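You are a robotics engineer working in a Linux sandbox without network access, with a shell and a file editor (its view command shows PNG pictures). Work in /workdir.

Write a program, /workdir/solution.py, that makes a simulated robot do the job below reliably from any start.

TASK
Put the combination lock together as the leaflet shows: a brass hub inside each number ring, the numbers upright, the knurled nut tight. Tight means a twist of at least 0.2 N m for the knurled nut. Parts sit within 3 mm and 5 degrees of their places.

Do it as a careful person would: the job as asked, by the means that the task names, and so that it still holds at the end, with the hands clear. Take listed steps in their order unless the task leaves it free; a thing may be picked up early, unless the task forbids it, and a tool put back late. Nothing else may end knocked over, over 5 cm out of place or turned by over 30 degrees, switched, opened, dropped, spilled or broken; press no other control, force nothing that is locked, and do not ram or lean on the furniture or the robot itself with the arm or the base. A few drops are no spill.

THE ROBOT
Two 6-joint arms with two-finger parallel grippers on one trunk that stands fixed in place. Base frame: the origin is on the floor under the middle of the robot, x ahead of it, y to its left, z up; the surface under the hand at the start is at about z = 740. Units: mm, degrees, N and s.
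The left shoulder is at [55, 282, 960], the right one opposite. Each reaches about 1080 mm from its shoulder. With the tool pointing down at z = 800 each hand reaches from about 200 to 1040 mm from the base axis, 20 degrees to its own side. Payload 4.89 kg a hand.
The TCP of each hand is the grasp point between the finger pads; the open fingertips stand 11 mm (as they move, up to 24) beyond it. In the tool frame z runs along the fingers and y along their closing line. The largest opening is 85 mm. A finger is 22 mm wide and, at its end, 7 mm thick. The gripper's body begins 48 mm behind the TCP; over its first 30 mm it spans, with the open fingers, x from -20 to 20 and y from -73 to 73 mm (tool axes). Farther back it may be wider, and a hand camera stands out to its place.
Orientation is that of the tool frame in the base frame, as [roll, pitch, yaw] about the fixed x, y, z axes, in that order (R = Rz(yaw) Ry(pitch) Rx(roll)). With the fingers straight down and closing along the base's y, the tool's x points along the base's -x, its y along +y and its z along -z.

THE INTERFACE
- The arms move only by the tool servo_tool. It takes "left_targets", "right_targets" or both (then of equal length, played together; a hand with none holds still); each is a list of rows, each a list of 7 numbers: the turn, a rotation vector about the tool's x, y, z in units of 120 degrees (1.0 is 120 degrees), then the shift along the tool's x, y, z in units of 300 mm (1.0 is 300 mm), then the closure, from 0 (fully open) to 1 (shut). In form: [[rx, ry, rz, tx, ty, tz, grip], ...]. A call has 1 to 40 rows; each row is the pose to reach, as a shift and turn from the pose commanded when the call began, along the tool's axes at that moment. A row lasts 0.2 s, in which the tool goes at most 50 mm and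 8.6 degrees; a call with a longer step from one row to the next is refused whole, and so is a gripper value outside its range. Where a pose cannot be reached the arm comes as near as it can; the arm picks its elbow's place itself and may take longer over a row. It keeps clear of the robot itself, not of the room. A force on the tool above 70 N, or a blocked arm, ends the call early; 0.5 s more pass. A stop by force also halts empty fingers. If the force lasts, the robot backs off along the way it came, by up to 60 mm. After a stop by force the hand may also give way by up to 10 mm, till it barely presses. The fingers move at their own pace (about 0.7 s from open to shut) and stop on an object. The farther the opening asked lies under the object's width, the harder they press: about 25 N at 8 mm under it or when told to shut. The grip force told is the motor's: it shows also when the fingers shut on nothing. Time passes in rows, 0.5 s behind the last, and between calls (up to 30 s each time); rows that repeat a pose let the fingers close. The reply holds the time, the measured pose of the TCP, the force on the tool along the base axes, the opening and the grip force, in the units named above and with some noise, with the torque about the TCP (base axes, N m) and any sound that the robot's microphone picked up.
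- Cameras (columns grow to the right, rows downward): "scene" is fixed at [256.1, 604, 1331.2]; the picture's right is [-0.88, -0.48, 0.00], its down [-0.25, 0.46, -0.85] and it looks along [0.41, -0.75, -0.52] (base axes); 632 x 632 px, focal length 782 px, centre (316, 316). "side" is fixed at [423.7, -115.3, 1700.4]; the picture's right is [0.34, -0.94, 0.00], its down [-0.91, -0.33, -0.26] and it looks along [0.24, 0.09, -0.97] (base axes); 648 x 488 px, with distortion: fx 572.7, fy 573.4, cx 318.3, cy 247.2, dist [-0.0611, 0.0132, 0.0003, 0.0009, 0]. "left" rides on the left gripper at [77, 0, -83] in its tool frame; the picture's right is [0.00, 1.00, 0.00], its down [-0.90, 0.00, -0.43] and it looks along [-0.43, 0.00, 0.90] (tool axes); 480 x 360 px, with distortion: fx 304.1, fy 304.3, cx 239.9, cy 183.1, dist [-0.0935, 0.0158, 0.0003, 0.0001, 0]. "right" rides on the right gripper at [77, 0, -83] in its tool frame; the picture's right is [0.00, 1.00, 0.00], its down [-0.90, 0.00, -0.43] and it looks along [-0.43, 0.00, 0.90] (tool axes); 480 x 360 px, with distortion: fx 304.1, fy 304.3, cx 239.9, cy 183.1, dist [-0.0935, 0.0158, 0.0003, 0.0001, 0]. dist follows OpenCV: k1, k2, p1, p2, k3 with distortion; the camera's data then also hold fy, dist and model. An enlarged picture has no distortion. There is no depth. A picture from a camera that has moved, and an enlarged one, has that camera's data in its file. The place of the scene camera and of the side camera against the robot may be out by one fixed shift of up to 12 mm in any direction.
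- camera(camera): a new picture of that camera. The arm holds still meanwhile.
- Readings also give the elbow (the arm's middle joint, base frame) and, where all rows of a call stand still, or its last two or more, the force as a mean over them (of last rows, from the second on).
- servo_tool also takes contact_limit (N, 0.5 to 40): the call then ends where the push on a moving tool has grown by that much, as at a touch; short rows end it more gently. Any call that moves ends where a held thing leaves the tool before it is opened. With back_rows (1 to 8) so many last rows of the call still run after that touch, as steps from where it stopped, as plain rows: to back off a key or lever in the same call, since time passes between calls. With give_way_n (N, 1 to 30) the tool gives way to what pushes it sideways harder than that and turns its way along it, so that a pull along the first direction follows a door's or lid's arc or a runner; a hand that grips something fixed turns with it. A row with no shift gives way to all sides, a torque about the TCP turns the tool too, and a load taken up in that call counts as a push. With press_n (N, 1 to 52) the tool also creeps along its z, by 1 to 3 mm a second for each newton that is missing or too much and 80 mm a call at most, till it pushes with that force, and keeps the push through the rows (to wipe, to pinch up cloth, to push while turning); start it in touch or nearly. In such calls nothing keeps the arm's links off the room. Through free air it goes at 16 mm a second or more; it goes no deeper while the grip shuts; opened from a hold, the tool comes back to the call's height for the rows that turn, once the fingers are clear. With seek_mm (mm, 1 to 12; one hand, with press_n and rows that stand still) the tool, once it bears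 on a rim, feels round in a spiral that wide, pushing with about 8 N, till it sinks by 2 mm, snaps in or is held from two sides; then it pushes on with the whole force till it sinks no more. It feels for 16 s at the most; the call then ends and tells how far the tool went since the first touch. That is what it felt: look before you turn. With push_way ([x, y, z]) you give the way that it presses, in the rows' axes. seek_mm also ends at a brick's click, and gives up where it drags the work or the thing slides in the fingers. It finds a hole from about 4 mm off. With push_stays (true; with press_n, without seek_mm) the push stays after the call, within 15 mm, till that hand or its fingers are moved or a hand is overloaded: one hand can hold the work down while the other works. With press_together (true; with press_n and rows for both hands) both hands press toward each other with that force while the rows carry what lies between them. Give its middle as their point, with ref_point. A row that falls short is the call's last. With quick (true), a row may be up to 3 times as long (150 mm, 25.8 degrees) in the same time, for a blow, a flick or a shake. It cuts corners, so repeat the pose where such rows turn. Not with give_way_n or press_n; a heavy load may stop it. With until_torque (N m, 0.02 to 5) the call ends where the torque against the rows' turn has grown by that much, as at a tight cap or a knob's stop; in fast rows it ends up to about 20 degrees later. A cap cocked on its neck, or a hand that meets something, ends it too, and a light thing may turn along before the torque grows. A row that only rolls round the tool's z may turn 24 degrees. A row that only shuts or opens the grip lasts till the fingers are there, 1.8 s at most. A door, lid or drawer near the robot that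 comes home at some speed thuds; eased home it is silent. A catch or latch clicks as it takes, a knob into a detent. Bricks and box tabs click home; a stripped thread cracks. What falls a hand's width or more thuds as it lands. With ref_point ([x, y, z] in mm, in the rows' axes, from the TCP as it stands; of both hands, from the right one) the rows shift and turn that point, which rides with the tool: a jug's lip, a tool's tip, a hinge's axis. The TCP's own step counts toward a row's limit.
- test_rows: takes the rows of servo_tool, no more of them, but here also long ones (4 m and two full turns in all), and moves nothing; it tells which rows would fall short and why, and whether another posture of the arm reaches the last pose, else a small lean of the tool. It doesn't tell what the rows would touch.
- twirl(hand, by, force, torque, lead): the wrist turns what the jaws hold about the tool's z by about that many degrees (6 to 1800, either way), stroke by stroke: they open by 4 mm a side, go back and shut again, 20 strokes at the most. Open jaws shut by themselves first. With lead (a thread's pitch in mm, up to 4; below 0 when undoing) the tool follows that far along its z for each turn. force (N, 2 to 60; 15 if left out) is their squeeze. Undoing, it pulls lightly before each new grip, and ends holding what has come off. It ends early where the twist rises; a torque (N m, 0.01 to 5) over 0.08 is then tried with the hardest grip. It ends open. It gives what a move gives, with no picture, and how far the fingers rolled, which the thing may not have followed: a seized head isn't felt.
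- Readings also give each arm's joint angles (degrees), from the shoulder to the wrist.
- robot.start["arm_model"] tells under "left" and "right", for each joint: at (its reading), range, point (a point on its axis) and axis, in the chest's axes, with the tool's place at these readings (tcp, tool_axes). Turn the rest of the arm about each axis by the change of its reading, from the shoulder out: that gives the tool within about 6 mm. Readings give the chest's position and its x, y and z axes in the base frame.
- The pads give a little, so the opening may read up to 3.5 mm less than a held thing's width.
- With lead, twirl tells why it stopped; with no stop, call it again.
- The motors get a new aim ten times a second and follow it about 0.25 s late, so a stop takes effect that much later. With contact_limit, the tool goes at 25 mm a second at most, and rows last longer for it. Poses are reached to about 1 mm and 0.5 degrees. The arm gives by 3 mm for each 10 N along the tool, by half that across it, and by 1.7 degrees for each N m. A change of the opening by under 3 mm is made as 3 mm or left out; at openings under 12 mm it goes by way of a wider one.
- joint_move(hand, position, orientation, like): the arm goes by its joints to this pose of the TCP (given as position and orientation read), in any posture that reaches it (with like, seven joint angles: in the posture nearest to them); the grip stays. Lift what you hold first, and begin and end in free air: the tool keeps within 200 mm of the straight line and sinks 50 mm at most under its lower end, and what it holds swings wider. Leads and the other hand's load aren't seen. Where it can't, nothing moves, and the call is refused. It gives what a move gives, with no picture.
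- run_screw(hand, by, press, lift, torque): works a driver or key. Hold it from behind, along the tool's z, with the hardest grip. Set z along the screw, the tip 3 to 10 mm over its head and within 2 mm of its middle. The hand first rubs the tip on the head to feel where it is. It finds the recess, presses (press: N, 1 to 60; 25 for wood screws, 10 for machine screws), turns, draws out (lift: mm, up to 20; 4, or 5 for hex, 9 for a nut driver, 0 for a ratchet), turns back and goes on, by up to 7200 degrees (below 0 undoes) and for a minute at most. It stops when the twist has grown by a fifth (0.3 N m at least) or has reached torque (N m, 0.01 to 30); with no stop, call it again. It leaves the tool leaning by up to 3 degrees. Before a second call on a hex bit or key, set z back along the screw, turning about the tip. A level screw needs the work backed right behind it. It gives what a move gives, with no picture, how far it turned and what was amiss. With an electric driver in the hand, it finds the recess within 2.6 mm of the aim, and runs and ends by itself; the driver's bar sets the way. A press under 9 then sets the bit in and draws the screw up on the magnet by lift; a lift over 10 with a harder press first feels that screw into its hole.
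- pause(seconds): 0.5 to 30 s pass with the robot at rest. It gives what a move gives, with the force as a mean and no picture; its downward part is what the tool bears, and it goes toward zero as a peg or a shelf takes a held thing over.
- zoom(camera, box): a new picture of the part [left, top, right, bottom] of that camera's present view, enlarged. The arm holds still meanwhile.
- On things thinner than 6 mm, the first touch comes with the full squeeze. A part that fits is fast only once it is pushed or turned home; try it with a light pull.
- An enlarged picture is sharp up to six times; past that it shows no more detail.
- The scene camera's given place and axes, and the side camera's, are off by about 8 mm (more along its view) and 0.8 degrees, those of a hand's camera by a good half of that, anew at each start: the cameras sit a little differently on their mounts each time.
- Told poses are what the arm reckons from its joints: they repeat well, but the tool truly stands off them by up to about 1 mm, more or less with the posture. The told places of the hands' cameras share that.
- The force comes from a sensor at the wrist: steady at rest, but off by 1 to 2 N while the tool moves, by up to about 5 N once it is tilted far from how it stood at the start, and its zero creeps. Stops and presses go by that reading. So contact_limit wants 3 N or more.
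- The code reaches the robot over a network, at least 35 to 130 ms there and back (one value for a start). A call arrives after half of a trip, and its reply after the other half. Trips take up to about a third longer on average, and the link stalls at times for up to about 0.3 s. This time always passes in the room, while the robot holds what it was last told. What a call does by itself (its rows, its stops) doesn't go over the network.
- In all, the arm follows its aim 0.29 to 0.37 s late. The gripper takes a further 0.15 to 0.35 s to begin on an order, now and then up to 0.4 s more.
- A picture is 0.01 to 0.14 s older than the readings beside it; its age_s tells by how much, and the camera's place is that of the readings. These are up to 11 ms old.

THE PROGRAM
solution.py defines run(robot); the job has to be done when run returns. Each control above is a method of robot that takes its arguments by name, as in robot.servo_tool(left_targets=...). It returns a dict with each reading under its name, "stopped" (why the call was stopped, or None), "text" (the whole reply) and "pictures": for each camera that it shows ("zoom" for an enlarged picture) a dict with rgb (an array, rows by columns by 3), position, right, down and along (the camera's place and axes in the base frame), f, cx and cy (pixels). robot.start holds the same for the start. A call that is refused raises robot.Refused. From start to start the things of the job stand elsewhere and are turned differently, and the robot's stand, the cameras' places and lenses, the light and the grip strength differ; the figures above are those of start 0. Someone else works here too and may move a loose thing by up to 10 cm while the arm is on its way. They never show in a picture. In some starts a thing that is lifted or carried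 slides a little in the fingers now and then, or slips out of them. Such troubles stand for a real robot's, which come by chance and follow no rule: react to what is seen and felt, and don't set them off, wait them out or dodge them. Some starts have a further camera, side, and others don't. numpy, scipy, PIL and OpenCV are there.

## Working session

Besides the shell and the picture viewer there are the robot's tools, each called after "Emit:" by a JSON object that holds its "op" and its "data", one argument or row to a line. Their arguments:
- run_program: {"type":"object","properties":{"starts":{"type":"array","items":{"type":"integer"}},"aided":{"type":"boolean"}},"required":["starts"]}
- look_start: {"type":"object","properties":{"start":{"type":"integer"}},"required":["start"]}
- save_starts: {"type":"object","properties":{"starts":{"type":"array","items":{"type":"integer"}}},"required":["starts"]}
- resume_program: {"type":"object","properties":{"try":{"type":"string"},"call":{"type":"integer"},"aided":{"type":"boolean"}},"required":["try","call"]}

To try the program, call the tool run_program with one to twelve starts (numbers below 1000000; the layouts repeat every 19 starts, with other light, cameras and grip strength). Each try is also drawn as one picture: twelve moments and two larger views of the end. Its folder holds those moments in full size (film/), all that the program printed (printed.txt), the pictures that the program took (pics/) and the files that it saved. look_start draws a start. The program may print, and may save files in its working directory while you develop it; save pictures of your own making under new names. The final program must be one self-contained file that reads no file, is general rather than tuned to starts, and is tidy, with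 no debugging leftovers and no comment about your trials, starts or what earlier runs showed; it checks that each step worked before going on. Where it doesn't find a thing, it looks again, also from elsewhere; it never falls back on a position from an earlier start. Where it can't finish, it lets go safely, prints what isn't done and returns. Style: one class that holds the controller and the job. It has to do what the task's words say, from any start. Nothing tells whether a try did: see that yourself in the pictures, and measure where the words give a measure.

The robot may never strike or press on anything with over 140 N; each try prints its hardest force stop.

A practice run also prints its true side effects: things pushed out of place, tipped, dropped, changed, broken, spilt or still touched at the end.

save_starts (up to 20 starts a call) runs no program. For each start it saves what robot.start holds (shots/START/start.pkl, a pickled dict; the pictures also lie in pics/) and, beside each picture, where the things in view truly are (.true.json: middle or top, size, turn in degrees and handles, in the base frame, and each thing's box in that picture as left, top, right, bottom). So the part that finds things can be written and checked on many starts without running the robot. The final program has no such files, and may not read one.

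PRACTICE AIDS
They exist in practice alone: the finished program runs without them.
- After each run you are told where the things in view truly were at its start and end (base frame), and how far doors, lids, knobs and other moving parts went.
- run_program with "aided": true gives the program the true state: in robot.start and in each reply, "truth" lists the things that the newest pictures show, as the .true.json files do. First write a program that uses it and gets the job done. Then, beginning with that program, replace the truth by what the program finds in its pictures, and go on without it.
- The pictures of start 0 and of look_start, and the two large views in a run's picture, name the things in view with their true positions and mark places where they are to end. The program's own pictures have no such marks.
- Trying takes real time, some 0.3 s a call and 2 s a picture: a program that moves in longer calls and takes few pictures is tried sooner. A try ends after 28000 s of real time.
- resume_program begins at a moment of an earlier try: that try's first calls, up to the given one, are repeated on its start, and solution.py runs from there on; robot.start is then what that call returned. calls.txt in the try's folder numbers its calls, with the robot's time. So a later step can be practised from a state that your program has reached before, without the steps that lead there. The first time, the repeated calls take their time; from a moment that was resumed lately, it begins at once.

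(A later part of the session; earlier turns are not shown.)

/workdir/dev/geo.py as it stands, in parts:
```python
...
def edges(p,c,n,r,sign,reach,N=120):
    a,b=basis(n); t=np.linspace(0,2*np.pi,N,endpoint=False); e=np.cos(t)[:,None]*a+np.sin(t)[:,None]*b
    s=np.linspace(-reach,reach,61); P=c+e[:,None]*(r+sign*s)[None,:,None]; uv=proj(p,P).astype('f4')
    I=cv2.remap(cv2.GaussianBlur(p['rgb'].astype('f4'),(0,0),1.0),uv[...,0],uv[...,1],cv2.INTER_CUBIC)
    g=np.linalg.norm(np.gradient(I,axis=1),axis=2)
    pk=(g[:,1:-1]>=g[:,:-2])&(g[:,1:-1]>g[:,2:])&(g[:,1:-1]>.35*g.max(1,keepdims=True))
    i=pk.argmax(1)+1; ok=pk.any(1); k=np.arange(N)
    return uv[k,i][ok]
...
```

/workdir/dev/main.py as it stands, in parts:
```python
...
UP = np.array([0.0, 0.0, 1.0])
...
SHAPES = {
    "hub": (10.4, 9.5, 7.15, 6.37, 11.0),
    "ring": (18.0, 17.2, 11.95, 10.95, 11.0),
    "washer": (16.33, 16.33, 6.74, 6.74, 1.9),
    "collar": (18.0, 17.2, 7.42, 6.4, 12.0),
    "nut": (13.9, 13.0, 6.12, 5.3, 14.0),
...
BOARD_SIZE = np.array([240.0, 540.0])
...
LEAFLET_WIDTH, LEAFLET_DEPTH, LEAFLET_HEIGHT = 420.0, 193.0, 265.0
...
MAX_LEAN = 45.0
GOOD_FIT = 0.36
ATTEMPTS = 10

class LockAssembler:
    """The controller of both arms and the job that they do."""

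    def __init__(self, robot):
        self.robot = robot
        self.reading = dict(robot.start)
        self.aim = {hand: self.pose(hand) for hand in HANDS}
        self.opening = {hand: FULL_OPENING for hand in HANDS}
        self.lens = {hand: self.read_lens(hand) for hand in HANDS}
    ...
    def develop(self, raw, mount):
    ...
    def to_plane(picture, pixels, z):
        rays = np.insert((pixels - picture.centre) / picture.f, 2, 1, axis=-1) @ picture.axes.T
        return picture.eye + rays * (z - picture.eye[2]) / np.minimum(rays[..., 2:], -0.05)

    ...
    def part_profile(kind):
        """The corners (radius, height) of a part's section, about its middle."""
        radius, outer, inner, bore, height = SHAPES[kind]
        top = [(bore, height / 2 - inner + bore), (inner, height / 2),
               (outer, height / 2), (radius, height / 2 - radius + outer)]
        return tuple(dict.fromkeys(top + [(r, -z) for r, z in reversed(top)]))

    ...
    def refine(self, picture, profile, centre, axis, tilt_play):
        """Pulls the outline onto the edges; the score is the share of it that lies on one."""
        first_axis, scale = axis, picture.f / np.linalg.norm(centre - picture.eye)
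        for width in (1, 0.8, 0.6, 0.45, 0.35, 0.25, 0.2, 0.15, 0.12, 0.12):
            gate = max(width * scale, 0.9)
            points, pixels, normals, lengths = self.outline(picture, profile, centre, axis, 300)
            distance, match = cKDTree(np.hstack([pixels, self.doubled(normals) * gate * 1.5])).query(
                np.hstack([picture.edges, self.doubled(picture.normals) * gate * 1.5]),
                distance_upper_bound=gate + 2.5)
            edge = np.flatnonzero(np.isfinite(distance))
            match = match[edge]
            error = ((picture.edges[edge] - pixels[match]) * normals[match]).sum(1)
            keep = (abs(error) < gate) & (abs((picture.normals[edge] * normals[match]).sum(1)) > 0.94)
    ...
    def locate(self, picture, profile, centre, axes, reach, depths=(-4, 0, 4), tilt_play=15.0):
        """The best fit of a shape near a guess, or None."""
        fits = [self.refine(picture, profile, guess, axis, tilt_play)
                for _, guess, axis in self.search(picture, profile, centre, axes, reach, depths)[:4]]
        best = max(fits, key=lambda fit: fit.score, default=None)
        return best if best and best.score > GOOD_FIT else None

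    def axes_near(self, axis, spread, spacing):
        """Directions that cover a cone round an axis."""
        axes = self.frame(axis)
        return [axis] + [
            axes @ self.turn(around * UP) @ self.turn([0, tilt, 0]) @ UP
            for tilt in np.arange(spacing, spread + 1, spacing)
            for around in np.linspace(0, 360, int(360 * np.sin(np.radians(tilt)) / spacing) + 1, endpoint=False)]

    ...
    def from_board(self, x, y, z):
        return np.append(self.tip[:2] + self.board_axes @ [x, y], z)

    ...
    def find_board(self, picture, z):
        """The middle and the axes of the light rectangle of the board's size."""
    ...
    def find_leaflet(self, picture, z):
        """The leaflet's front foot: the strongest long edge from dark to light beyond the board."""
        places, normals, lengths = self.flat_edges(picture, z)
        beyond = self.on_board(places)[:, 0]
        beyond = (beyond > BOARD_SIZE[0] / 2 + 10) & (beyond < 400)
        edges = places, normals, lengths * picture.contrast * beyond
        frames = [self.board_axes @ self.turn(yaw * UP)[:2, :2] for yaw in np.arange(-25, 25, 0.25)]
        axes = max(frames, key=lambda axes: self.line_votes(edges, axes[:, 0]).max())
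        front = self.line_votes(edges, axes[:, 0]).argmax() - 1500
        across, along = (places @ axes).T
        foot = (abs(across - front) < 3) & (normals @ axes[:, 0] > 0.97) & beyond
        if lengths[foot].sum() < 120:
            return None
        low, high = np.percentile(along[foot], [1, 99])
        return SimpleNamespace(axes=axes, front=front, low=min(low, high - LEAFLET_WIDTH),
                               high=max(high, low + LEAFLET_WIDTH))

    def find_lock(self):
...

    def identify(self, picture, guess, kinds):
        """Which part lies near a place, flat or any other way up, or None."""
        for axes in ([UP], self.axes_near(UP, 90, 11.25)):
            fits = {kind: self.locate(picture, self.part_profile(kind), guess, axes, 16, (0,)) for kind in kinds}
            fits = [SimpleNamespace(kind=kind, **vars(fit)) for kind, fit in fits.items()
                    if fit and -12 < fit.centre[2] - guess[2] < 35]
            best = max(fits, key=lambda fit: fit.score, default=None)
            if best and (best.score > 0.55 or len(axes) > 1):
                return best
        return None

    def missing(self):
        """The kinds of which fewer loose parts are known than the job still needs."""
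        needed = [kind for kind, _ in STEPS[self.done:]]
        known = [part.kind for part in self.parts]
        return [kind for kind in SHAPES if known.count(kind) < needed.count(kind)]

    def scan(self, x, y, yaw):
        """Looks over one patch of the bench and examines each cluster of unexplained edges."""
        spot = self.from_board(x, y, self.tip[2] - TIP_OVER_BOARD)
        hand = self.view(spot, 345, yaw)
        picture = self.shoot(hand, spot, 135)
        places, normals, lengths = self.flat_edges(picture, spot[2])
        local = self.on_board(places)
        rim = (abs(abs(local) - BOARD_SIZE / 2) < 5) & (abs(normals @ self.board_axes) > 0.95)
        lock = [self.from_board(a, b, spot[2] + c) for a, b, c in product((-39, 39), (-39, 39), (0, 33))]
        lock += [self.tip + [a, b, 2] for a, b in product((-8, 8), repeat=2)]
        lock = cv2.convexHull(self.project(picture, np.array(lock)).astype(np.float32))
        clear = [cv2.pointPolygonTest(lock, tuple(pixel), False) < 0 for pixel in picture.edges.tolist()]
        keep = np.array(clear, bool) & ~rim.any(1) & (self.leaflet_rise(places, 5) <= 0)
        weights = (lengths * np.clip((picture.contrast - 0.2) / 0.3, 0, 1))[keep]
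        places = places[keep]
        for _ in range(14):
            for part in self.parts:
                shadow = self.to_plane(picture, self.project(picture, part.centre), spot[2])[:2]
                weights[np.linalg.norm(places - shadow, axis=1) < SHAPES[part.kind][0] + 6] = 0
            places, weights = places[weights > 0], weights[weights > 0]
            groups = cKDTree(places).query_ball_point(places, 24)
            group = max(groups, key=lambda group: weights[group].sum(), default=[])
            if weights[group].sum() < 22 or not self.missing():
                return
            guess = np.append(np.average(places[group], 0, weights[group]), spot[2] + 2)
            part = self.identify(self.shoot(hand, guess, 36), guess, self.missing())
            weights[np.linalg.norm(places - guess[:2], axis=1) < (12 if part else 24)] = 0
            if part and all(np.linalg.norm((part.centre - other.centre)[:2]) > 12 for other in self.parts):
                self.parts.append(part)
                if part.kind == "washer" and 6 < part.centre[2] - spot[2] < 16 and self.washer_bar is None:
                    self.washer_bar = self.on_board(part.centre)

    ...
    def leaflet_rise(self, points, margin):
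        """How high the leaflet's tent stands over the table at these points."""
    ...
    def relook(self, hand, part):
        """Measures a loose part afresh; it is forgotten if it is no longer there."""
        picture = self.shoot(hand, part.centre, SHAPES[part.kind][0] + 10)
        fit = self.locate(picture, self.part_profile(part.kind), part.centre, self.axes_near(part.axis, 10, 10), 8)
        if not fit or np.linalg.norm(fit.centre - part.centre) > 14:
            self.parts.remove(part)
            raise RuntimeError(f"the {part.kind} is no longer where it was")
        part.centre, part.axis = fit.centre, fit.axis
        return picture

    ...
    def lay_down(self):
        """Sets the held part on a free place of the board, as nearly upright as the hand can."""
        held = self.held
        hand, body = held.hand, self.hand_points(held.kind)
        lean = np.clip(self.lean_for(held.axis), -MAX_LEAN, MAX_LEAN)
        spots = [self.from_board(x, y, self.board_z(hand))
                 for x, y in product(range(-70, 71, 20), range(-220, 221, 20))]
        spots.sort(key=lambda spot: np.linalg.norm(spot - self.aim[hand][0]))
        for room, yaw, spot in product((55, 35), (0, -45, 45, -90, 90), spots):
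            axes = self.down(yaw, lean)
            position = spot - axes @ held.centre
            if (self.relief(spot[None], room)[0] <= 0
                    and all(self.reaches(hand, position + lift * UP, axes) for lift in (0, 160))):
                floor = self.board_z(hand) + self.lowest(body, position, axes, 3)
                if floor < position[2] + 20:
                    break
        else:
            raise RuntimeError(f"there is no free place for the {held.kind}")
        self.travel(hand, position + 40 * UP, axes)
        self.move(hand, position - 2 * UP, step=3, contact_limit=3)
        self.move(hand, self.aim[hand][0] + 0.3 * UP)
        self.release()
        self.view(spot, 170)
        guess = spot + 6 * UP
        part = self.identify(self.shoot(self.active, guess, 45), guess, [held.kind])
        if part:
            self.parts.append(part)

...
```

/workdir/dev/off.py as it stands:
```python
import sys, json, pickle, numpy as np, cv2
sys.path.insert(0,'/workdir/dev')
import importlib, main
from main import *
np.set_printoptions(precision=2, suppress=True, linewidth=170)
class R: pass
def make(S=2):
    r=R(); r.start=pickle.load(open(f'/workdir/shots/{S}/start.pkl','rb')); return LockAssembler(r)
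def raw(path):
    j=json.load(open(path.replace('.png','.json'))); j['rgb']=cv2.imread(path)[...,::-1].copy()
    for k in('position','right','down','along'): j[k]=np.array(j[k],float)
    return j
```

View /tmp/m.png

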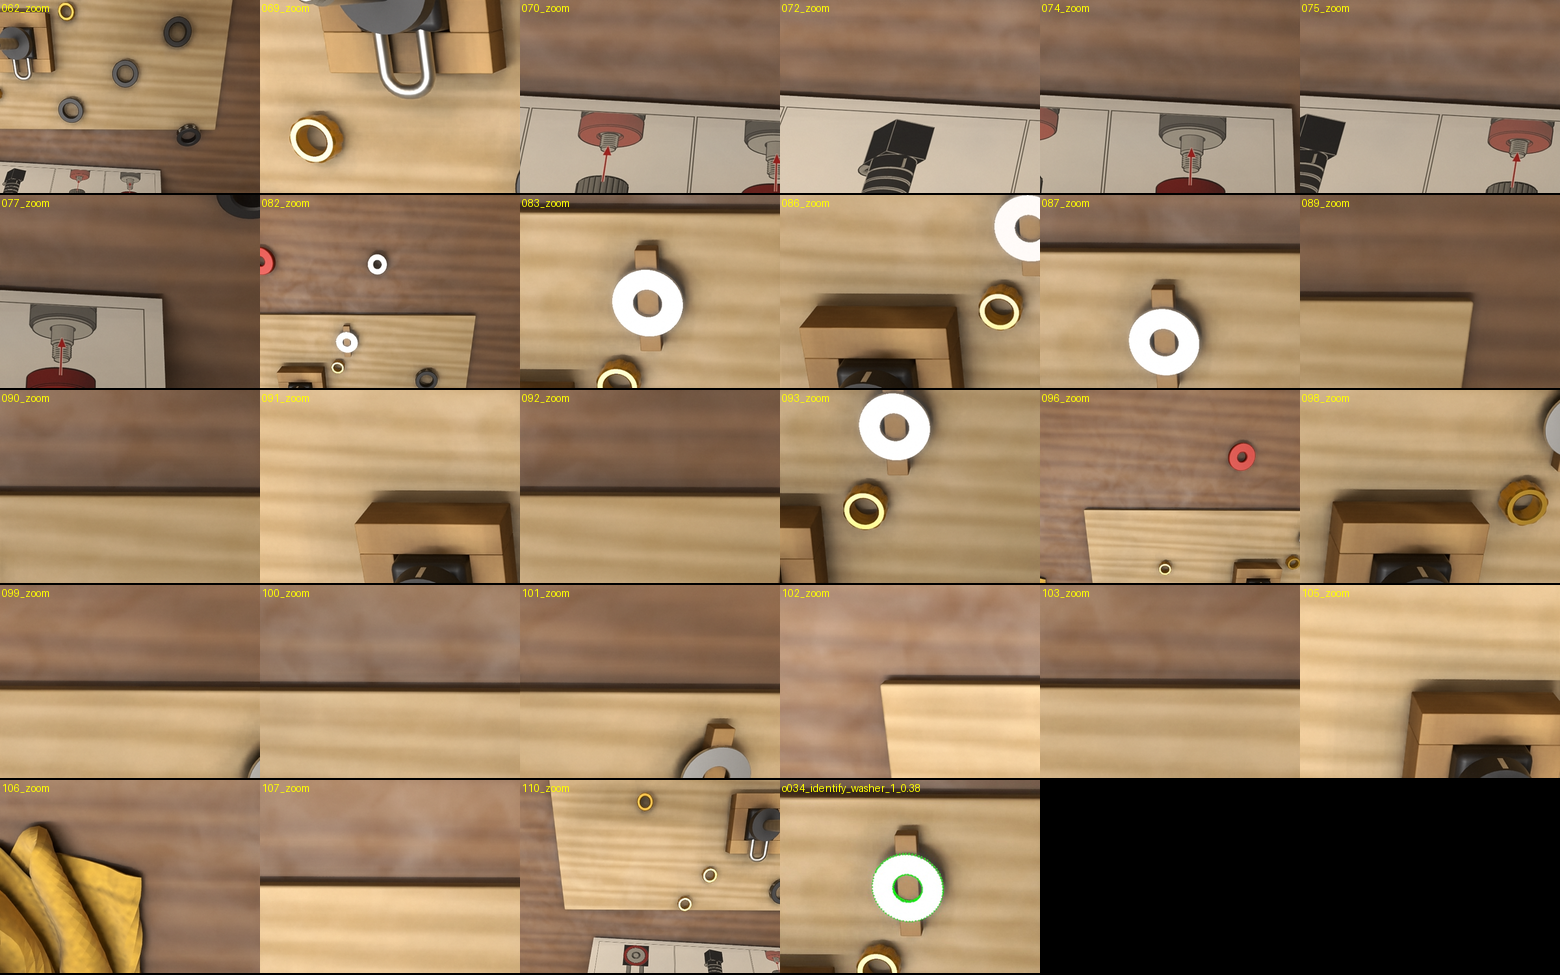

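```bash
cd /workdir && cat > /tmp/t.py <<'EOF'
import sys,time,glob,re; sys.path.insert(0,'/workdir/dev')
from off import *
import main, inspect
A=make()
z=sorted(glob.glob('/workdir/runs/007_start2/pics/*_zoom.png'))
mount=np.array([-1.42,1.26,-11.22,0.13,-0.32,-0.37]); mr=np.array([-0.9,1.78,-4.52,0.38,-0.21,0.23])
src=open('/workdir/dev/main.py').read()
for g in (0.9,1.3,1.7):
    ns={}; exec(src.replace('gate = max(width * scale, 0.9)',f'gate = max(width * scale, {g})'),ns)
    B=ns['LockAssembler'](A.robot); ns['GOOD_FIT']=-1
    print('gate',g)
    for i in (21,24,25,32,34,35,36,45,56,26,27,28,37,40,42,47,54):
        p=B.develop(raw(z[i-1]),mount if i<46 else mr)
        guess=B.to_plane(p,np.array([240.,179]),751)
        out=[]
        for k in SHAPES:
            for ax in ([UP],B.axes_near(UP,90,11.25)):
                f=B.locate(p,B.part_profile(k),guess,ax,16,(0,)); out.append(f'{f.score:.2f}')
            out.append(k+' |')
        print(i,' '.join(out))
EOF
python3 /tmp/t.py
```

```text
gate 0.9
21 0.22 0.26 hub | 0.95 0.95 ring | 0.10 0.23 washer | 0.73 0.73 collar | 0.13 0.16 nut |
24 0.13 0.18 hub | 0.19 0.75 ring | 0.11 0.18 washer | 0.17 0.44 collar | 0.15 0.22 nut |
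25 0.16 0.30 hub | 0.07 0.16 ring | 0.03 0.07 washer | 0.05 0.27 collar | 0.10 0.19 nut |
32 0.69 0.69 hub | 0.12 0.11 ring | 0.10 0.09 washer | 0.21 0.21 collar | 0.14 0.19 nut |
34 0.16 0.12 hub | 0.14 0.17 ring | 0.38 0.38 washer | 0.24 0.31 collar | 0.11 0.12 nut |
35 0.27 0.17 hub | 0.52 0.52 ring | 0.21 0.26 washer | 1.00 1.00 collar | 0.18 0.21 nut |
36 0.11 0.17 hub | 0.12 0.12 ring | 0.06 0.16 washer | 0.08 0.13 collar | 0.62 0.62 nut |
45 0.70 0.70 hub | 0.09 0.13 ring | 0.09 0.10 washer | 0.23 0.23 collar | 0.12 0.18 nut |
56 0.78 0.78 hub | 0.10 0.12 ring | 0.06 0.09 washer | 0.24 0.11 collar | 0.13 0.18 nut |
26 0.16 0.23 hub | 0.13 0.17 ring | 0.04 0.16 washer | 0.05 0.15 collar | 0.16 0.25 nut |
27 0.14 0.36 hub | 0.07 0.23 ring | 0.05 0.25 washer | 0.06 0.20 collar | 0.12 0.21 nut |
28 0.05 0.19 hub | 0.03 0.15 ring | 0.04 0.23 washer | 0.05 0.15 collar | 0.07 0.19 nut |
37 0.08 0.35 hub | 0.09 0.31 ring | 0.04 0.14 washer | 0.09 0.39 collar | 0.05 0.25 nut |
40 0.02 0.16 hub | 0.01 0.16 ring | 0.02 0.22 washer | 0.02 0.16 collar | 0.02 0.18 nut |
42 0.03 0.16 hub | 0.01 0.16 ring | 0.02 0.23 washer | 0.02 0.12 collar | 0.04 0.16 nut |
47 0.03 0.17 hub | 0.02 0.16 ring | 0.01 0.21 washer | 0.02 0.12 collar | 0.03 0.16 nut |
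54 0.02 0.13 hub | 0.01 0.15 ring | 0.02 0.22 washer | 0.02 0.16 collar | 0.03 0.18 nut |
gate 1.3
21 0.28 0.34 hub | 0.98 0.98 ring | 0.13 0.26 washer | 0.75 0.75 collar | 0.18 0.21 nut |
24 0.16 0.22 hub | 0.25 0.79 ring | 0.14 0.23 washer | 0.22 0.47 collar | 0.20 0.28 nut |
25 0.21 0.39 hub | 0.10 0.18 ring | 0.03 0.08 washer | 0.08 0.29 collar | 0.12 0.25 nut |
32 0.75 0.75 hub | 0.15 0.14 ring | 0.11 0.10 washer | 0.24 0.24 collar | 0.18 0.26 nut |
34 0.17 0.14 hub | 0.17 0.20 ring | 0.39 0.39 washer | 0.28 0.41 collar | 0.14 0.15 nut |
35 0.33 0.20 hub | 0.59 0.59 ring | 0.23 0.29 washer | 1.03 1.03 collar | 0.21 0.25 nut |
36 0.13 0.20 hub | 0.15 0.15 ring | 0.08 0.19 washer | 0.10 0.16 collar | 0.65 0.65 nut |
45 0.75 0.75 hub | 0.11 0.16 ring | 0.12 0.12 washer | 0.26 0.26 collar | 0.17 0.23 nut |
56 0.85 0.85 hub | 0.12 0.16 ring | 0.08 0.12 washer | 0.27 0.13 collar | 0.16 0.22 nut |
26 0.20 0.29 hub | 0.15 0.21 ring | 0.05 0.19 washer | 0.08 0.20 collar | 0.19 0.31 nut |
27 0.17 0.40 hub | 0.09 0.27 ring | 0.06 0.26 washer | 0.09 0.25 collar | 0.16 0.29 nut |
28 0.06 0.23 hub | 0.04 0.18 ring | 0.05 0.25 washer | 0.05 0.20 collar | 0.09 0.21 nut |
37 0.09 0.38 hub | 0.11 0.36 ring | 0.05 0.14 washer | 0.12 0.34 collar | 0.07 0.26 nut |
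40 0.02 0.17 hub | 0.02 0.18 ring | 0.02 0.24 washer | 0.03 0.16 collar | 0.03 0.21 nut |
42 0.04 0.19 hub | 0.02 0.19 ring | 0.02 0.25 washer | 0.02 0.15 collar | 0.05 0.19 nut |
47 0.04 0.20 hub | 0.02 0.16 ring | 0.01 0.24 washer | 0.02 0.18 collar | 0.04 0.19 nut |
54 0.03 0.16 hub | 0.02 0.17 ring | 0.02 0.25 washer | 0.02 0.16 collar | 0.04 0.21 nut |
gate 1.7
21 0.34 0.41 hub | 0.98 0.98 ring | 0.15 0.28 washer | 0.76 0.77 collar | 0.23 0.27 nut |
24 0.18 0.24 hub | 0.30 0.82 ring | 0.15 0.27 washer | 0.27 0.49 collar | 0.25 0.33 nut |
25 0.28 0.46 hub | 0.12 0.20 ring | 0.04 0.10 washer | 0.10 0.31 collar | 0.14 0.30 nut |
32 0.79 0.79 hub | 0.17 0.16 ring | 0.13 0.12 washer | 0.26 0.26 collar | 0.21 0.30 nut |
34 0.19 0.18 hub | 0.20 0.24 ring | 0.39 0.39 washer | 0.32 0.46 collar | 0.16 0.19 nut |
35 0.37 0.24 hub | 0.62 0.62 ring | 0.27 0.33 washer | 1.04 1.04 collar | 0.25 0.29 nut |
36 0.16 0.22 hub | 0.17 0.19 ring | 0.09 0.22 washer | 0.12 0.19 collar | 0.66 0.66 nut |
45 0.79 0.79 hub | 0.13 0.18 ring | 0.14 0.17 washer | 0.28 0.28 collar | 0.21 0.27 nut |
56 0.89 0.89 hub | 0.15 0.19 ring | 0.08 0.14 washer | 0.28 0.15 collar | 0.19 0.26 nut |
26 0.23 0.33 hub | 0.17 0.25 ring | 0.06 0.21 washer | 0.10 0.24 collar | 0.22 0.36 nut |
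27 0.19 0.45 hub | 0.11 0.31 ring | 0.07 0.27 washer | 0.11 0.30 collar | 0.18 0.35 nut |
28 0.07 0.26 hub | 0.05 0.21 ring | 0.07 0.26 washer | 0.06 0.24 collar | 0.10 0.22 nut |
37 0.11 0.40 hub | 0.13 0.39 ring | 0.05 0.17 washer | 0.14 0.32 collar | 0.09 0.27 nut |
40 0.02 0.17 hub | 0.02 0.21 ring | 0.02 0.25 washer | 0.03 0.17 collar | 0.04 0.24 nut |
42 0.04 0.20 hub | 0.02 0.21 ring | 0.02 0.26 washer | 0.03 0.19 collar | 0.05 0.22 nut |
47 0.04 0.22 hub | 0.02 0.20 ring | 0.02 0.25 washer | 0.03 0.23 collar | 0.04 0.22 nut |
54 0.03 0.18 hub | 0.02 0.20 ring | 0.02 0.26 washer | 0.03 0.17 collar | 0.04 0.24 nut |
```

```bash
cd /workdir && python3 - <<'EOF'
s=open('dev/main.py').read()
def rep(a,b,n=1):
    global s
    assert s.count(a)>=1,a
    s=s.replace(a,b)
rep("""        top = [(bore, height / 2 - inner + bore), (inner, height / 2),
               (outer, height / 2), (radius, height / 2 - radius + outer)]""",
"""        top = [(bore, height / 2 - (inner - bore)), (inner, height / 2),
               (outer, height / 2), (radius, height / 2 - (radius - outer))]""")
rep("self.parts.remove(part)","self.forget(part)")
rep("""    def missing(self):""","""    def forget(self, part):
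        self.parts = [other for other in self.parts if other is not part]

    def missing(self):""")
rep("""        if lengths[foot].sum() < 120:
            return None
        low, high = np.percentile(along[foot], [1, 99])
        return SimpleNamespace(axes=axes, front=front, low=min(low, high - LEAFLET_WIDTH),
                               high=max(high, low + LEAFLET_WIDTH))
""","""        weights = np.histogram(along[foot], np.arange(-1500.5, 1501), weights=edges[2][foot])[0]
        weights = np.convolve(weights, np.ones(int(LEAFLET_WIDTH)), "same")
        if lengths[foot].sum() < 120:
            return None
        middles = np.flatnonzero(weights > 0.97 * weights.max()) - 1500
        return SimpleNamespace(axes=axes, front=front, low=middles[0] - LEAFLET_WIDTH / 2,
                               high=middles[-1] + LEAFLET_WIDTH / 2)
""")
old=s[s.index("    def identify(self"):s.index("    def forget")]
rep(old,'''    def identify(self, picture, guess):
        """Which part lies near a place, flat or any other way up, or None."""
        for axes, enough in (([UP], 0.6), (self.axes_near(UP, 90, 11.25), 0.43)):
            fits = {kind: self.locate(picture, self.part_profile(kind), guess, axes, 16, (0,)) for kind in SHAPES}
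            fits = [SimpleNamespace(kind=kind, **vars(fit)) for kind, fit in fits.items()
                    if fit and fit.score > enough and -12 < fit.centre[2] - guess[2] < 35]
            if fits:
                return max(fits, key=lambda fit: fit.score)
        return None

''')
rep("guess, self.missing())","guess)")
rep("guess, [held.kind])","guess)")
rep("""        rim = (abs(abs(local) - BOARD_SIZE / 2) < 5) & (abs(normals @ self.board_axes) > 0.95)
        lock = [self.from_board(a, b, spot[2] + c) for a, b, c in product((-39, 39), (-39, 39), (0, 33))]
        lock += [self.tip + [a, b, 2] for a, b in product((-8, 8), repeat=2)]
""","""        straight = abs(normals @ self.board_axes) > 0.96
        rim = (abs(abs(local) - BOARD_SIZE / 2) < 12) | (abs(local).max(1, keepdims=True) < 52)
        lock = [self.from_board(a, b, spot[2] + c) for a, b, c in product((-39, 39), (-39, 39), (0, 33))]
        lock += [self.from_board(a, b, spot[2] + 32) for a, b in product((-50, 50), (-14, 14))]
        lock += [self.tip + [a, b, 2] for a, b in product((-8, 8), repeat=2)]
""")
rep("~rim.any(1) & (self.leaflet_rise(places, 5) <= 0)","~(rim & straight).any(1) & (self.leaflet_rise(places, 12) <= 0)")
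open('dev/main.py','w').write(s)
EOF
cat > /tmp/t.py <<'EOF'
import sys,time; sys.path.insert(0,'/workdir/dev')
from off import *
A=make()
for n in ('005','018','023'):
    p=A.develop(raw(f'/workdir/runs/006_start2/pics/{n}_zoom.png'),np.zeros(6))
    m,ax=A.find_board(p,749); A.tip=np.append(m,867); A.board_axes=ax
    l=A.find_leaflet(p,740); print(n,m,l.axes@[l.front,l.low],l.axes@[l.front,l.high])
EOF
python3 /tmp/t.py; cat dev/main.py dev/hooks.py > solution.py
```

```text
005 [650.95 133.46] [ 813.46 -113.01] [842.48 342.06]
018 [650.49 138.73] [ 812.55 -110.67] [841.91 343.39]
023 [648.46 130.74] [ 809.29 -196.48] [839.21 338.68]
```

Emit:
{"op": "run_program", "data": {
  "starts": [2]
}}

```text
start 2: the program ran to its end; ended at 601 s after 287 calls; force stops 0; side effects: none; picture: runs/008_start2/film.png
truly, at the start (base frame, mm): brass hub middle [758.0, 42.0, 754.0], turned -80.0 degrees; number ring middle [636.0, 331.0, 754.0], turned -178.0 degrees; brass hub middle [613.0, 188.0, 754.0], turned 33.0 degrees; number ring middle [778.0, 359.0, 752.0], turned -20.0 degrees; brass hub middle [624.0, -17.0, 754.0], turned 64.0 degrees; number ring middle [688.0, 263.0, 754.0], turned 30.0 degrees; brass hub middle [716.0, 75.0, 754.0], turned -54.0 degrees; number ring middle [739.0, 184.0, 754.0], turned 94.0 degrees; thrust washer middle [570.0, 205.0, 759.0], turned -90.0 degrees; end collar middle [454.0, 90.0, 746.0], turned 16.0 degrees; knurled nut middle [458.0, 253.0, 747.0], turned -168.0 degrees; yellow t-shirt middle [723.0, -321.0, 772.0], its own corners (two of the hem, then the upper outer ends) [[644.0, -325.0, 741.0], [716.0, -317.0, 741.0], [772.0, -419.0, 741.0], [668.0, -244.0, 741.0]], the middle of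 its top edge [807.0, -343.0, 745.0], 20% lying open; lock barrel middle [665.0, 130.0, 808.0], turned -90.0 degrees; lock board middle [650.0, 130.0, 757.0], turned -90.0 degrees; lock leaflet middle [924.0, 105.0, 873.0], turned -93.0 degrees
truly, at the end (base frame, mm): brass hub middle [650.0, 130.0, 815.0], turned -81.0 degrees; number ring middle [650.0, 130.0, 826.0], turned 180.0 degrees; brass hub middle [650.0, 130.0, 837.0], turned 80.0 degrees; number ring middle [650.0, 130.0, 837.0], turned -24.0 degrees; brass hub middle [650.0, 130.0, 804.0], turned 66.0 degrees; number ring middle [650.0, 130.0, 804.0], turned 28.0 degrees; brass hub middle [650.0, 130.0, 826.0], turned -81.0 degrees; number ring middle [650.0, 130.0, 815.0], turned 92.0 degrees; thrust washer middle [651.0, 130.0, 844.0], turned -92.0 degrees; end collar middle [650.0, 130.0, 851.0], turned 15.0 degrees; knurled nut middle [650.0, 130.0, 864.0], turned 174.0 degrees; new gear middle [590.0, -600.0, 767.0], turned -90.0 degrees; yellow t-shirt middle [723.0, -321.0, 772.0], its own corners (two of the hem, then the upper outer ends) [[644.0, -325.0, 741.0], [716.0, -317.0, 741.0], [772.0, -419.0, 741.0], [668.0, -244.0, 741.0]], the middle of its top edge [807.0, -343.0, 745.0], 20% lying open; scrap tray middle [730.0, -560.0, 752.0], turned -90.0 degrees
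Step 2: stopped in row 7 (left hand): the held thing left the tool; the commanded pose is now the measured one.
Step 2: the hub is in its place.
Step 3: the ring is in its place.
Step 4: the hub is in its place.
Step 5: the ring is in its place.
Step 6: the hub is in its place.
Step 7: the ring is in its place.
Step 8: the hub is in its place.
Step 9: the ring is in its place.
Step 10: the washer is in its place.
Step 11: the collar is in its place.
Step 12: the nut is in its place.
```

```bash
cd /workdir; cut -c1-240 runs/008_start2/log.txt | grep -v -e 'ID identify' -e 'locate calibrate' | head -150
```

```text
[6|10s] locate find_lock barrel z2 [654.93 132.56 857.14] d [  4.22  -1.04 -10.36] tilt [-0.1  -0.27] score 0.54 1 0.3s 
[6|10s] LOCK [654.93 132.56 857.14] -0.29999999999999993 (np.int64(819), -58, 398, np.float64(-3.8))
[27|40s] CAL left [ -1.84   1.28 -11.46   0.08  -0.23  -0.45] [650.72 129.72 867.79]
[44|70s] CAL right [-1.    1.62 -4.25  0.36 -0.25  0.26] [650.11 128.35 866.62]
[49|80s] locate find_lock barrel z19 [650.82 129.59 867.88] d [1.82 0.59 0.08] tilt [-0.08 -0.03] score 0.57 1 0.3s 
[49|80s] LOCK [650.82 129.59 867.88] 0.0 (np.int64(823), -69, 376, np.float64(-3.0))
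[49|80s] ==== STEP 0 hub
[72|124s] SURVEY [('ring', 689, 263, 755, 0), ('ring', 740, 184, 755, 0), ('ring', 636, 331, 755, 0), ('ring', 778, 359, 752, 23), ('hub', 614, 188, 756, 0), ('hub', 717, 75, 755, 0), ('washer', 570, 205, 760, 0), ('collar', 455, 89, 746, 0
[72|124s] plan hub [613.78 187.86 755.59] left cost 1.3 yaw -50 lean 7 in hand [ 0.05  0.   20.75] 0.2s
[72|124s] plan hub [716.79  74.98 754.95] left cost 0.1 yaw -0 lean -0 in hand [ 0.    0.   20.34] 0.1s
[72|124s] plan hub [624.03 -17.28 755.01] left cost 0.1 yaw -0 lean -0 in hand [ 0.    0.   20.34] 0.1s
[72|124s] plan hub [757.92  41.79 755.81] left cost 0.1 yaw -0 lean -0 in hand [ 0.    0.   20.34] 0.1s
[74|127s] locate relook hub z39 [716.62  74.67 755.52] d [-0.18 -0.32  0.58] tilt [ 0.23 -0.01] score 0.84 8 0.3s 
[74|127s] plan hub [716.62  74.67 755.52] left cost 0.1 yaw -0 lean -0 in hand [ 0.    0.   20.34] 0.1s
[76|130s] locate relook hub z40 [716.75  74.78 755.15] d [ 0.13  0.11 -0.37] tilt [0.2  0.02] score 0.79 8 0.3s 
[76|130s] plan hub [716.75  74.78 755.15] left cost 0.1 yaw -0 lean -0 in hand [ 0.    0.   20.34] 0.1s
[78|134s]    servo_tool left [716.7, 74.8, 775.3] [180.0, -0.2, -179.9] F [-0.1, 0.1, 1.0] M [-0.01, -0.01, -0.01] gap 29.6 [] None
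[80|138s]    servo_tool left [716.3, 74.5, 917.6] [-180.0, -0.3, 179.6] F [0.1, -0.1, -0.1] M [0.02, 0.0, -0.01] gap 10.8 ['heard: thud', 'stopped in row 7 (left hand): the held thing left the tool; the commanded pose is now the measured on
[80|138s] EXC RuntimeError('stopped in row 7 (left hand): the held thing left the tool; the commanded pose is now the measured one')
[80|138s] RELEASE hub over seat [ 65.5  -55.09  93.16] F [0.1, -0.1, -0.1]
[81|139s] ==== STEP 0 hub
[84|141s] SURVEY [('ring', 689, 263, 755, 0), ('ring', 740, 184, 755, 0), ('ring', 636, 331, 755, 0), ('ring', 778, 359, 752, 23), ('hub', 614, 188, 756, 0), ('washer', 570, 205, 760, 0), ('collar', 455, 89, 746, 0), ('nut', 458, 252, 750, 
[84|141s] plan hub [613.78 187.86 755.59] left cost 1.3 yaw -50 lean 7 in hand [ 0.05  0.   20.75] 0.2s
[84|141s] plan hub [624.03 -17.28 755.01] left cost 0.1 yaw -0 lean -0 in hand [ 0.    0.   20.34] 0.1s
[84|141s] plan hub [757.92  41.79 755.81] left cost 0.1 yaw -0 lean -0 in hand [ 0.    0.   20.34] 0.1s
[84|141s] plan hub [716.25  74.53 755.41] left cost 0.1 yaw -0 lean -0 in hand [ 0.    0.   20.34] 0.1s
[86|145s] locate relook hub z43 [624.11 -17.4  755.89] d [ 0.08 -0.12  0.88] tilt [0.22 0.05] score 0.74 8 0.3s 
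[86|145s] plan hub [624.11 -17.4  755.89] left cost 0.1 yaw -0 lean -0 in hand [ 0.    0.   20.34] 0.1s
[88|148s] locate relook hub z44 [624.75 -17.26 755.34] d [ 0.65  0.14 -0.55] tilt [ 0.22 -0.02] score 0.79 8 0.3s 
[88|148s] plan hub [624.75 -17.26 755.34] left cost 0.1 yaw -0 lean -0 in hand [ 0.    0.   20.34] 0.1s
[90|151s]    servo_tool left [624.8, -16.7, 776.0] [-179.8, 0.0, -179.9] F [0.2, -0.3, 0.8] M [0.04, 0.02, 0.01] gap 29.6 [] None
[95|158s] locate measure_held hub z45 [680.82 128.91 891.21] d [-0.01 -0.15 -0.32] tilt [-0.11  0.14] score 0.67 5 0.3s 
[95|158s] HELD hub True [ 0.05 -0.   20.66] -> [ 0.06 -0.15 20.99] lean 0.2 -> 0.1 roll 0.0 below -2.6 gap 19.2
[96|158s] locate measure_tip barrel z46 [650.62 129.63 867.98] d [-0.19  0.05  0.19] tilt [-0.05 -0.05] score 0.50 1 0.1s 
[98|165s]    servo_tool left [651.3, 129.8, 825.9] [179.9, 0.1, 179.9] F [0.1, -0.3, 0.8] M [0.05, 0.01, 0.01] gap 19.2 ['stopped in row 20 (left hand): the force on the tool changed'] 
[98|165s] RELEASE hub over seat [0.59 0.04 0.62] F [0.1, -0.3, 0.8]
[102|170s] locate look_at_stack hub z47 [650.86 129.75 805.17] d [0.17 0.12 0.87] tilt [ 0.12 -0.01] score 0.51 1 0.1s 
[102|170s] result True
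[102|170s] ==== STEP 1 ring
[102|170s] plan ring [688.51 262.69 755.22] left cost 0.1 yaw -0 lean -0 in hand [ 0.    0.   19.25] 0.1s
[102|170s] plan ring [739.58 184.01 755.16] left cost 0.1 yaw -0 lean -0 in hand [ 0.    0.   19.25] 0.1s
[102|170s] plan ring [636.47 330.68 755.03] left cost 0.1 yaw -0 lean -0 in hand [ 0.    0.   19.25] 0.1s
[102|170s] plan ring [778.27 359.   752.03] left cost 1.8 yaw 0 lean -15 in hand [-0.32 -0.   20.43] 0.0s
[104|172s] locate relook ring z48 [688.49 262.82 755.13] d [-0.03  0.14 -0.08] tilt [ 0.54 -0.03] score 0.99 8 0.4s 
[104|172s] plan ring [688.49 262.82 755.13] left cost 0.1 yaw -0 lean -0 in hand [ 0.    0.   19.25] 0.1s
[106|175s] locate relook ring z49 [688.59 262.63 754.76] d [ 0.1  -0.19 -0.38] tilt [0.32 0.01] score 0.78 8 0.4s 
[106|175s] plan ring [688.59 262.63 754.76] left cost 0.1 yaw -0 lean -0 in hand [ 0.    0.   19.25] 0.1s
[108|178s]    servo_tool left [688.4, 262.6, 773.8] [180.0, 0.1, 179.9] F [0.1, 0.0, 0.7] M [-0.01, 0.0, 0.01] gap 44.8 [] None
[113|185s] locate measure_held ring z50 [681.6  129.62 892.07] d [ 0.32 -0.18  0.12] tilt [-0.3   0.14] score 0.68 5 0.4s 
[113|185s] HELD ring True [-0.15  0.   19.05] -> [-0.47 -0.18 18.93] lean 0.4 -> -0.2 roll 0.1 below -1.6 gap 34.8
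[114|185s] locate measure_tip barrel z51 [651.03 129.69 867.64] d [ 0.35  0.05 -0.16] tilt [ 0.22 -0.01] score 0.58 1 0.1s 
[116|192s]    servo_tool left [650.5, 130.0, 823.8] [179.9, -0.3, -179.8] F [0.1, -0.3, 1.1] M [0.08, -0.02, -0.01] gap 34.8 ['stopped in row 21 (left hand): the force on the tool changed'] 
[116|192s] RELEASE ring over seat [-0.11  0.17  0.58] F [0.1, -0.3, 1.1]
[120|197s] locate look_at_stack ring z52 [650.71 129.5  804.81] d [-0.27 -0.19  0.52] tilt [0.41 0.05] score 0.77 1 0.1s 
[120|197s] result True
[120|197s] ==== STEP 2 hub
[120|197s] plan hub [613.78 187.86 755.59] left cost 1.3 yaw -50 lean 7 in hand [ 0.05  0.   20.75] 0.2s
[120|197s] plan hub [757.92  41.79 755.81] left cost 0.1 yaw -0 lean -0 in hand [ 0.    0.   20.34] 0.1s
[120|197s] plan hub [716.25  74.53 755.41] left cost 0.1 yaw -0 lean -0 in hand [ 0.    0.   20.34] 0.1s
[122|199s] locate relook hub z53 [758.66  41.64 755.61] d [ 0.75 -0.15 -0.21] tilt [0.21 0.01] score 0.85 8 0.3s 
[122|199s] plan hub [758.66  41.64 755.61] left cost 0.1 yaw -0 lean -0 in hand [ 0.    0.   20.34] 0.1s
[124|202s] locate relook hub z54 [758.87  41.76 754.98] d [ 0.2   0.12 -0.63] tilt [0.17 0.07] score 0.75 8 0.3s 
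[124|202s] plan hub [758.87  41.76 754.98] left cost 0.1 yaw -0 lean -0 in hand [ 0.    0.   20.34] 0.1s
[126|206s]    servo_tool left [759.2, 42.5, 775.6] [179.9, -0.3, 179.7] F [0.0, -0.3, 0.3] M [0.04, 0.0, 0.0] gap 29.6 [] None
[131|212s] locate measure_held hub z55 [680.77 129.25 890.99] d [-0.04 -0.29 -0.28] tilt [-0.17 -0.62] score 0.71 5 0.3s 
[131|212s] HELD hub True [ 0.22 -0.   20.62] -> [ 0.26 -0.29 20.91] lean -0.1 -> -0.4 roll -0.5 below -2.5 gap 20.4
[132|212s] locate measure_tip barrel z56 [650.96 129.45 867.81] d [-0.02 -0.24  0.02] tilt [0.18 0.  ] score 0.59 1 0.1s 
[134|219s]    servo_tool left [651.6, 130.0, 836.5] [-179.4, -0.1, -179.9] F [-0.1, -0.3, 1.0] M [0.05, -0.02, 0.0] gap 20.4 ['stopped in row 18 (left hand): the force on the tool changed'] 
[134|219s] RELEASE hub over seat [0.34 0.04 0.31] F [-0.1, -0.3, 1.0]
[138|223s] locate look_at_stack hub z57 [650.81 129.39 816.63] d [-0.15 -0.05  1.33] tilt [ 0.26 -0.26] score 0.51 1 0.1s 
[138|223s] result True
[138|223s] ==== STEP 3 ring
[138|223s] plan ring [739.58 184.01 755.16] left cost 0.1 yaw -0 lean -0 in hand [ 0.    0.   19.25] 0.1s
[138|223s] plan ring [636.47 330.68 755.03] left cost 0.1 yaw -0 lean -0 in hand [ 0.    0.   19.25] 0.1s
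[138|223s] plan ring [778.27 359.   752.03] left cost 1.8 yaw 0 lean -15 in hand [-0.32 -0.   20.43] 0.0s
[140|225s] locate relook ring z58 [739.45 183.67 755.48] d [-0.13 -0.34  0.32] tilt [0.41 0.  ] score 1.01 8 0.4s 
[140|225s] plan ring [739.45 183.67 755.48] left cost 0.1 yaw -0 lean -0 in hand [ 0.    0.   19.25] 0.1s
[142|228s] locate relook ring z59 [739.68 183.44 754.8 ] d [ 0.23 -0.24 -0.68] tilt [ 0.17 -0.09] score 0.71 8 0.4s 
[142|228s] plan ring [739.68 183.44 754.8 ] left cost 0.1 yaw -0 lean -0 in hand [ 0.    0.   19.25] 0.1s
[144|232s]    servo_tool left [740.0, 183.4, 774.1] [-180.0, -0.2, -179.9] F [0.2, -0.5, 0.3] M [0.07, 0.01, 0.0] gap 44.8 [] None
[149|238s] locate measure_held ring z60 [680.9  129.47 891.12] d [ 0.52 -0.23 -0.37] tilt [-0.45  0.19] score 0.73 5 0.3s 
[149|238s] HELD ring True [ 0.25  0.   19.3 ] -> [-0.26 -0.23 19.68] lean -0.0 -> -0.4 roll 0.2 below -2.4 gap 36.0
[150|238s] locate measure_tip barrel z61 [650.9  129.62 867.54] d [-0.07  0.17 -0.25] tilt [ 0.2  -0.01] score 0.55 1 0.1s 
[152|245s]    servo_tool left [650.8, 129.8, 835.1] [179.8, -0.2, 179.6] F [-0.4, 0.1, 3.6] M [-0.02, -0.01, -0.01] gap 36.0 [] None
[152|245s] RELEASE ring over seat [0.19 0.02 0.13] F [-0.4, 0.1, 3.6]
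[156|249s] locate look_at_stack ring z62 [650.89 129.61 815.92] d [0.08 0.   0.63] tilt [0.36 0.06] score 0.75 1 0.1s 
[156|249s] result True
[156|249s] ==== STEP 4 hub
[156|249s] plan hub [613.78 187.86 755.59] left cost 1.3 yaw -50 lean 7 in hand [ 0.05  0.   20.75] 0.2s
[156|249s] plan hub [716.25  74.53 755.41] left cost 0.1 yaw -0 lean -0 in hand [ 0.    0.   20.34] 0.1s
[158|251s] locate relook hub z63 [716.11  74.46 755.73] d [-0.14 -0.08  0.32] tilt [ 0.18 -0.01] score 0.83 8 0.3s 
[158|251s] plan hub [716.11  74.46 755.73] left cost 0.1 yaw -0 lean -0 in hand [ 0.    0.   20.34] 0.1s
[160|253s] locate relook hub z64 [716.32  74.43 754.82] d [ 0.21 -0.02 -0.92] tilt [0.23 0.03] score 0.76 8 0.3s 
[160|253s] plan hub [716.32  74.43 754.82] left cost 0.1 yaw -0 lean -0 in hand [ 0.    0.   20.34] 0.1s
[162|257s]    servo_tool left [716.4, 74.3, 775.0] [180.0, 0.0, -179.9] F [-0.1, -0.3, 0.7] M [0.04, -0.01, 0.0] gap 30.0 [] None
[167|263s] locate measure_held hub z65 [681.05 129.83 891.95] d [-0.07 -0.14  0.43] tilt [ 0.03 -0.06] score 0.69 5 0.3s 
[167|263s] HELD hub True [ 0.08  0.   20.18] -> [ 0.15 -0.14 19.75] lean 0.2 -> 0.0 roll -0.2 below -1.4 gap 20.4
[168|263s] locate measure_tip barrel z66 [650.65 129.63 868.29] d [-0.16  0.02  0.49] tilt [ 0.11 -0.01] score 0.57 1 0.1s 
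[170|269s]    servo_tool left [651.0, 129.6, 846.7] [-180.0, 0.0, 179.8] F [-0.1, -0.2, 1.2] M [0.04, -0.03, 0.0] gap 20.4 ['stopped in row 15 (left hand): the force on the tool changed'] 
[170|269s] RELEASE hub over seat [ 0.02 -0.17  0.66] F [-0.1, -0.2, 1.2]
[174|274s] locate look_at_stack hub z67 [650.75 129.72 827.73] d [-0.08  0.08  1.43] tilt [ 0.3  -0.56] score 0.48 1 0.1s 
[174|274s] result True
[174|274s] ==== STEP 5 ring
[174|274s] plan ring [636.47 330.68 755.03] left cost 0.1 yaw -0 lean -0 in hand [ 0.    0.   19.25] 0.1s
[174|274s] plan ring [778.27 359.   752.03] left cost 1.8 yaw 0 lean -15 in hand [-0.32 -0.   20.43] 0.0s
[176|276s] locate relook ring z68 [636.58 330.54 755.39] d [ 0.1  -0.13  0.36] tilt [ 0.35 -0.05] score 0.99 8 0.3s 
[176|276s] plan ring [636.58 330.54 755.39] left cost 0.1 yaw -0 lean -0 in hand [ 0.    0.   19.25] 0.1s
[178|279s] locate relook ring z69 [636.91 330.63 754.86] d [ 0.34  0.09 -0.52] tilt [ 0.36 -0.03] score 0.80 8 0.3s 
[178|279s] plan ring [636.91 330.63 754.86] left cost 0.1 yaw -0 lean -0 in hand [ 0.    0.   19.25] 0.1s
[180|282s]    servo_tool left [636.8, 330.8, 774.3] [-180.0, 0.0, -179.9] F [0.1, -0.3, 0.1] M [0.05, 0.01, 0.0] gap 44.8 [] None
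[185|289s] locate measure_held ring z70 [681.21 129.26 891.46] d [ 0.23 -0.41 -0.01] tilt [-0.44  0.08] score 0.73 5 0.3s 
[185|289s] HELD ring True [-0.11 -0.   19.44] -> [-0.34 -0.41 19.44] lean 0.4 -> -0.2 roll -0.0 below -2.2 gap 36.0
[186|289s] locate measure_tip barrel z71 [650.62 129.48 868.74] d [-0.21 -0.16  0.95] tilt [0.24 0.  ] score 0.46 1 0.1s 
[188|295s]    servo_tool left [650.5, 129.9, 846.0] [179.8, -0.1, -179.8] F [-0.1, -0.1, 1.0] M [0.0, -0.03, -0.01] gap 36.0 ['stopped in row 15 (left hand): the force on the tool changed'] 
[188|295s] RELEASE ring over seat [-0.16  0.06  0.26] F [-0.1, -0.1, 1.0]
[192|299s] locate look_at_stack ring z72 [650.74 129.47 826.9 ] d [-0.23 -0.03  0.61] tilt [0.28 0.09] score 0.76 1 0.1s 
[192|299s] result True
[192|299s] ==== STEP 6 hub
[192|299s] plan hub [613.78 187.86 755.59] left cost 1.3 yaw -50 lean 7 in hand [ 0.05  0.   20.75] 0.2s
[194|302s] locate relook hub z73 [613.23 187.79 755.79] d [-0.55 -0.07  0.2 ] tilt [ 0.14 -0.17] score 0.78 8 0.3s 
[194|302s] plan hub [613.23 187.79 755.79] left cost 1.3 yaw -50 lean 7 in hand [ 0.03  0.   20.55] 0.2s
[196|305s] locate relook hub z74 [613.82 187.72 755.23] d [ 0.59 -0.07 -0.56] tilt [ 0.18 -0.14] score 0.78 8 0.3s 
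[196|305s] plan hub [613.82 187.72 755.23] left cost 1.8 yaw -50 lean 7 in hand [ 0.1  0.  21.1] 0.3s
[198|309s]    servo_tool left [612.3, 189.6, 775.9] [-179.8, 7.5, 130.1] F [-0.6, -0.5, 0.1] M [0.08, -0.12, 0.01] gap 30.0 [] None
[203|316s] locate measure_held hub z75 [680.87 128.93 891.14] d [ 0.15 -0.49 -0.3 ] tilt [-0.31 -0.64] score 0.65 5 0.3s 
[203|316s] HELD hub True [ 0.3   0.   20.81] -> [ 0.19 -0.49 21.13] lean 7.7 -> 7.5 roll -0.8 below -1.5 gap 20.8
[204|316s] locate measure_tip barrel z76 [650.2  129.51 868.96] d [-0.76  0.01  1.17] tilt [0.2  0.06] score 0.50 1 0.1s 
[206|322s]    servo_tool left [648.5, 130.2, 858.9] [-179.3, 7.5, -179.7] F [-0.8, -0.3, 3.2] M [0.06, -0.12, -0.01] gap 20.8 [] None
[206|322s] RELEASE hub over seat [ 0.28 -0.05  0.64] F [-0.8, -0.3, 3.2]
[210|326s] locate look_at_stack hub z77 [650.92 129.59 838.4 ] d [0.13 0.06 1.11] tilt [-0.15  0.55] score 0.48 1 0.1s 
[210|326s] result True
[210|326s] ==== STEP 7 ring
[210|326s] plan ring [778.27 359.   752.03] left cost 1.8 yaw 0 lean -15 in hand [-0.32 -0.   20.43] 0.0s
[212|328s] locate relook ring z78 [778.93 359.09 751.93] d [ 0.66  0.08 -0.1 ] tilt [23.65  0.02] score 0.81 8 0.3s 
[212|328s] plan ring [778.93 359.09 751.93] left cost 1.4 yaw 0 lean -15 in hand [-0.13 -0.   19.74] 0.0s
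[214|331s] locate relook ring z79 [779.   358.97 751.63] d [ 0.07 -0.12 -0.29] tilt [23.57  0.02] score 0.74 8 0.3s 
[214|331s] plan ring [779.   358.97 751.63] left cost 1.4 yaw 0 lean -15 in hand [-0.21  0.   20.02] 0.0s
[216|335s]    servo_tool left [784.5, 358.8, 771.2] [180.0, -15.0, 179.8] F [0.4, -0.1, 1.6] M [0.03, 0.02, 0.01] gap 44.8 [] None
[221|342s] locate measure_held ring z80 [680.16 128.79 891.17] d [-0.6  -0.54 -0.39] tilt [0.11 0.19] score 0.61 5 0.3s 
[221|342s] HELD ring True [ 0.25  0.   20.32] -> [ 0.9  -0.54 20.62] lean 8.6 -> 8.6 roll 0.3 below -2.0 gap 33.2
[222|342s] locate measure_tip barrel z81 [650.58 129.38 868.41] d [-0.22 -0.15  0.62] tilt [0.11 0.  ] score 0.48 1 0.0s 
[224|348s]    servo_tool left [649.0, 129.9, 858.0] [179.6, 8.9, 179.9] F [-0.7, -0.1, 3.0] M [-0.01, -0.1, 0.0] gap 33.2 [] None
[224|348s] RELEASE ring over seat [0.4  0.11 0.19] F [-0.7, -0.1, 3.0]
[228|352s] locate look_at_stack ring z82 [650.92 129.81 837.89] d [0.02 0.42 0.6 ] tilt [0.47 0.15] score 0.82 1 0.1s 
[228|352s] result True
[228|352s] ==== STEP 8 washer
[228|352s] plan washer [570.16 204.89 760.13] left cost 0.0 yaw -0 lean -0 in hand [ 0.    0.   19.08] 0.1s
[230|354s] locate relook washer z83 [570.38 204.8  759.72] d [ 0.22 -0.1  -0.41] tilt [0.31 0.05] score 0.76 8 0.2s 
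[230|354s] plan washer [570.38 204.8  759.72] left cost 0.0 yaw -0 lean -0 in hand [ 0.    0.   19.08] 0.1s
[232|357s] locate relook washer z84 [571.06 204.62 759.13] d [ 0.68 -0.18 -0.59] tilt [-0.23  0.1 ] score 0.71 8 0.2s 
```

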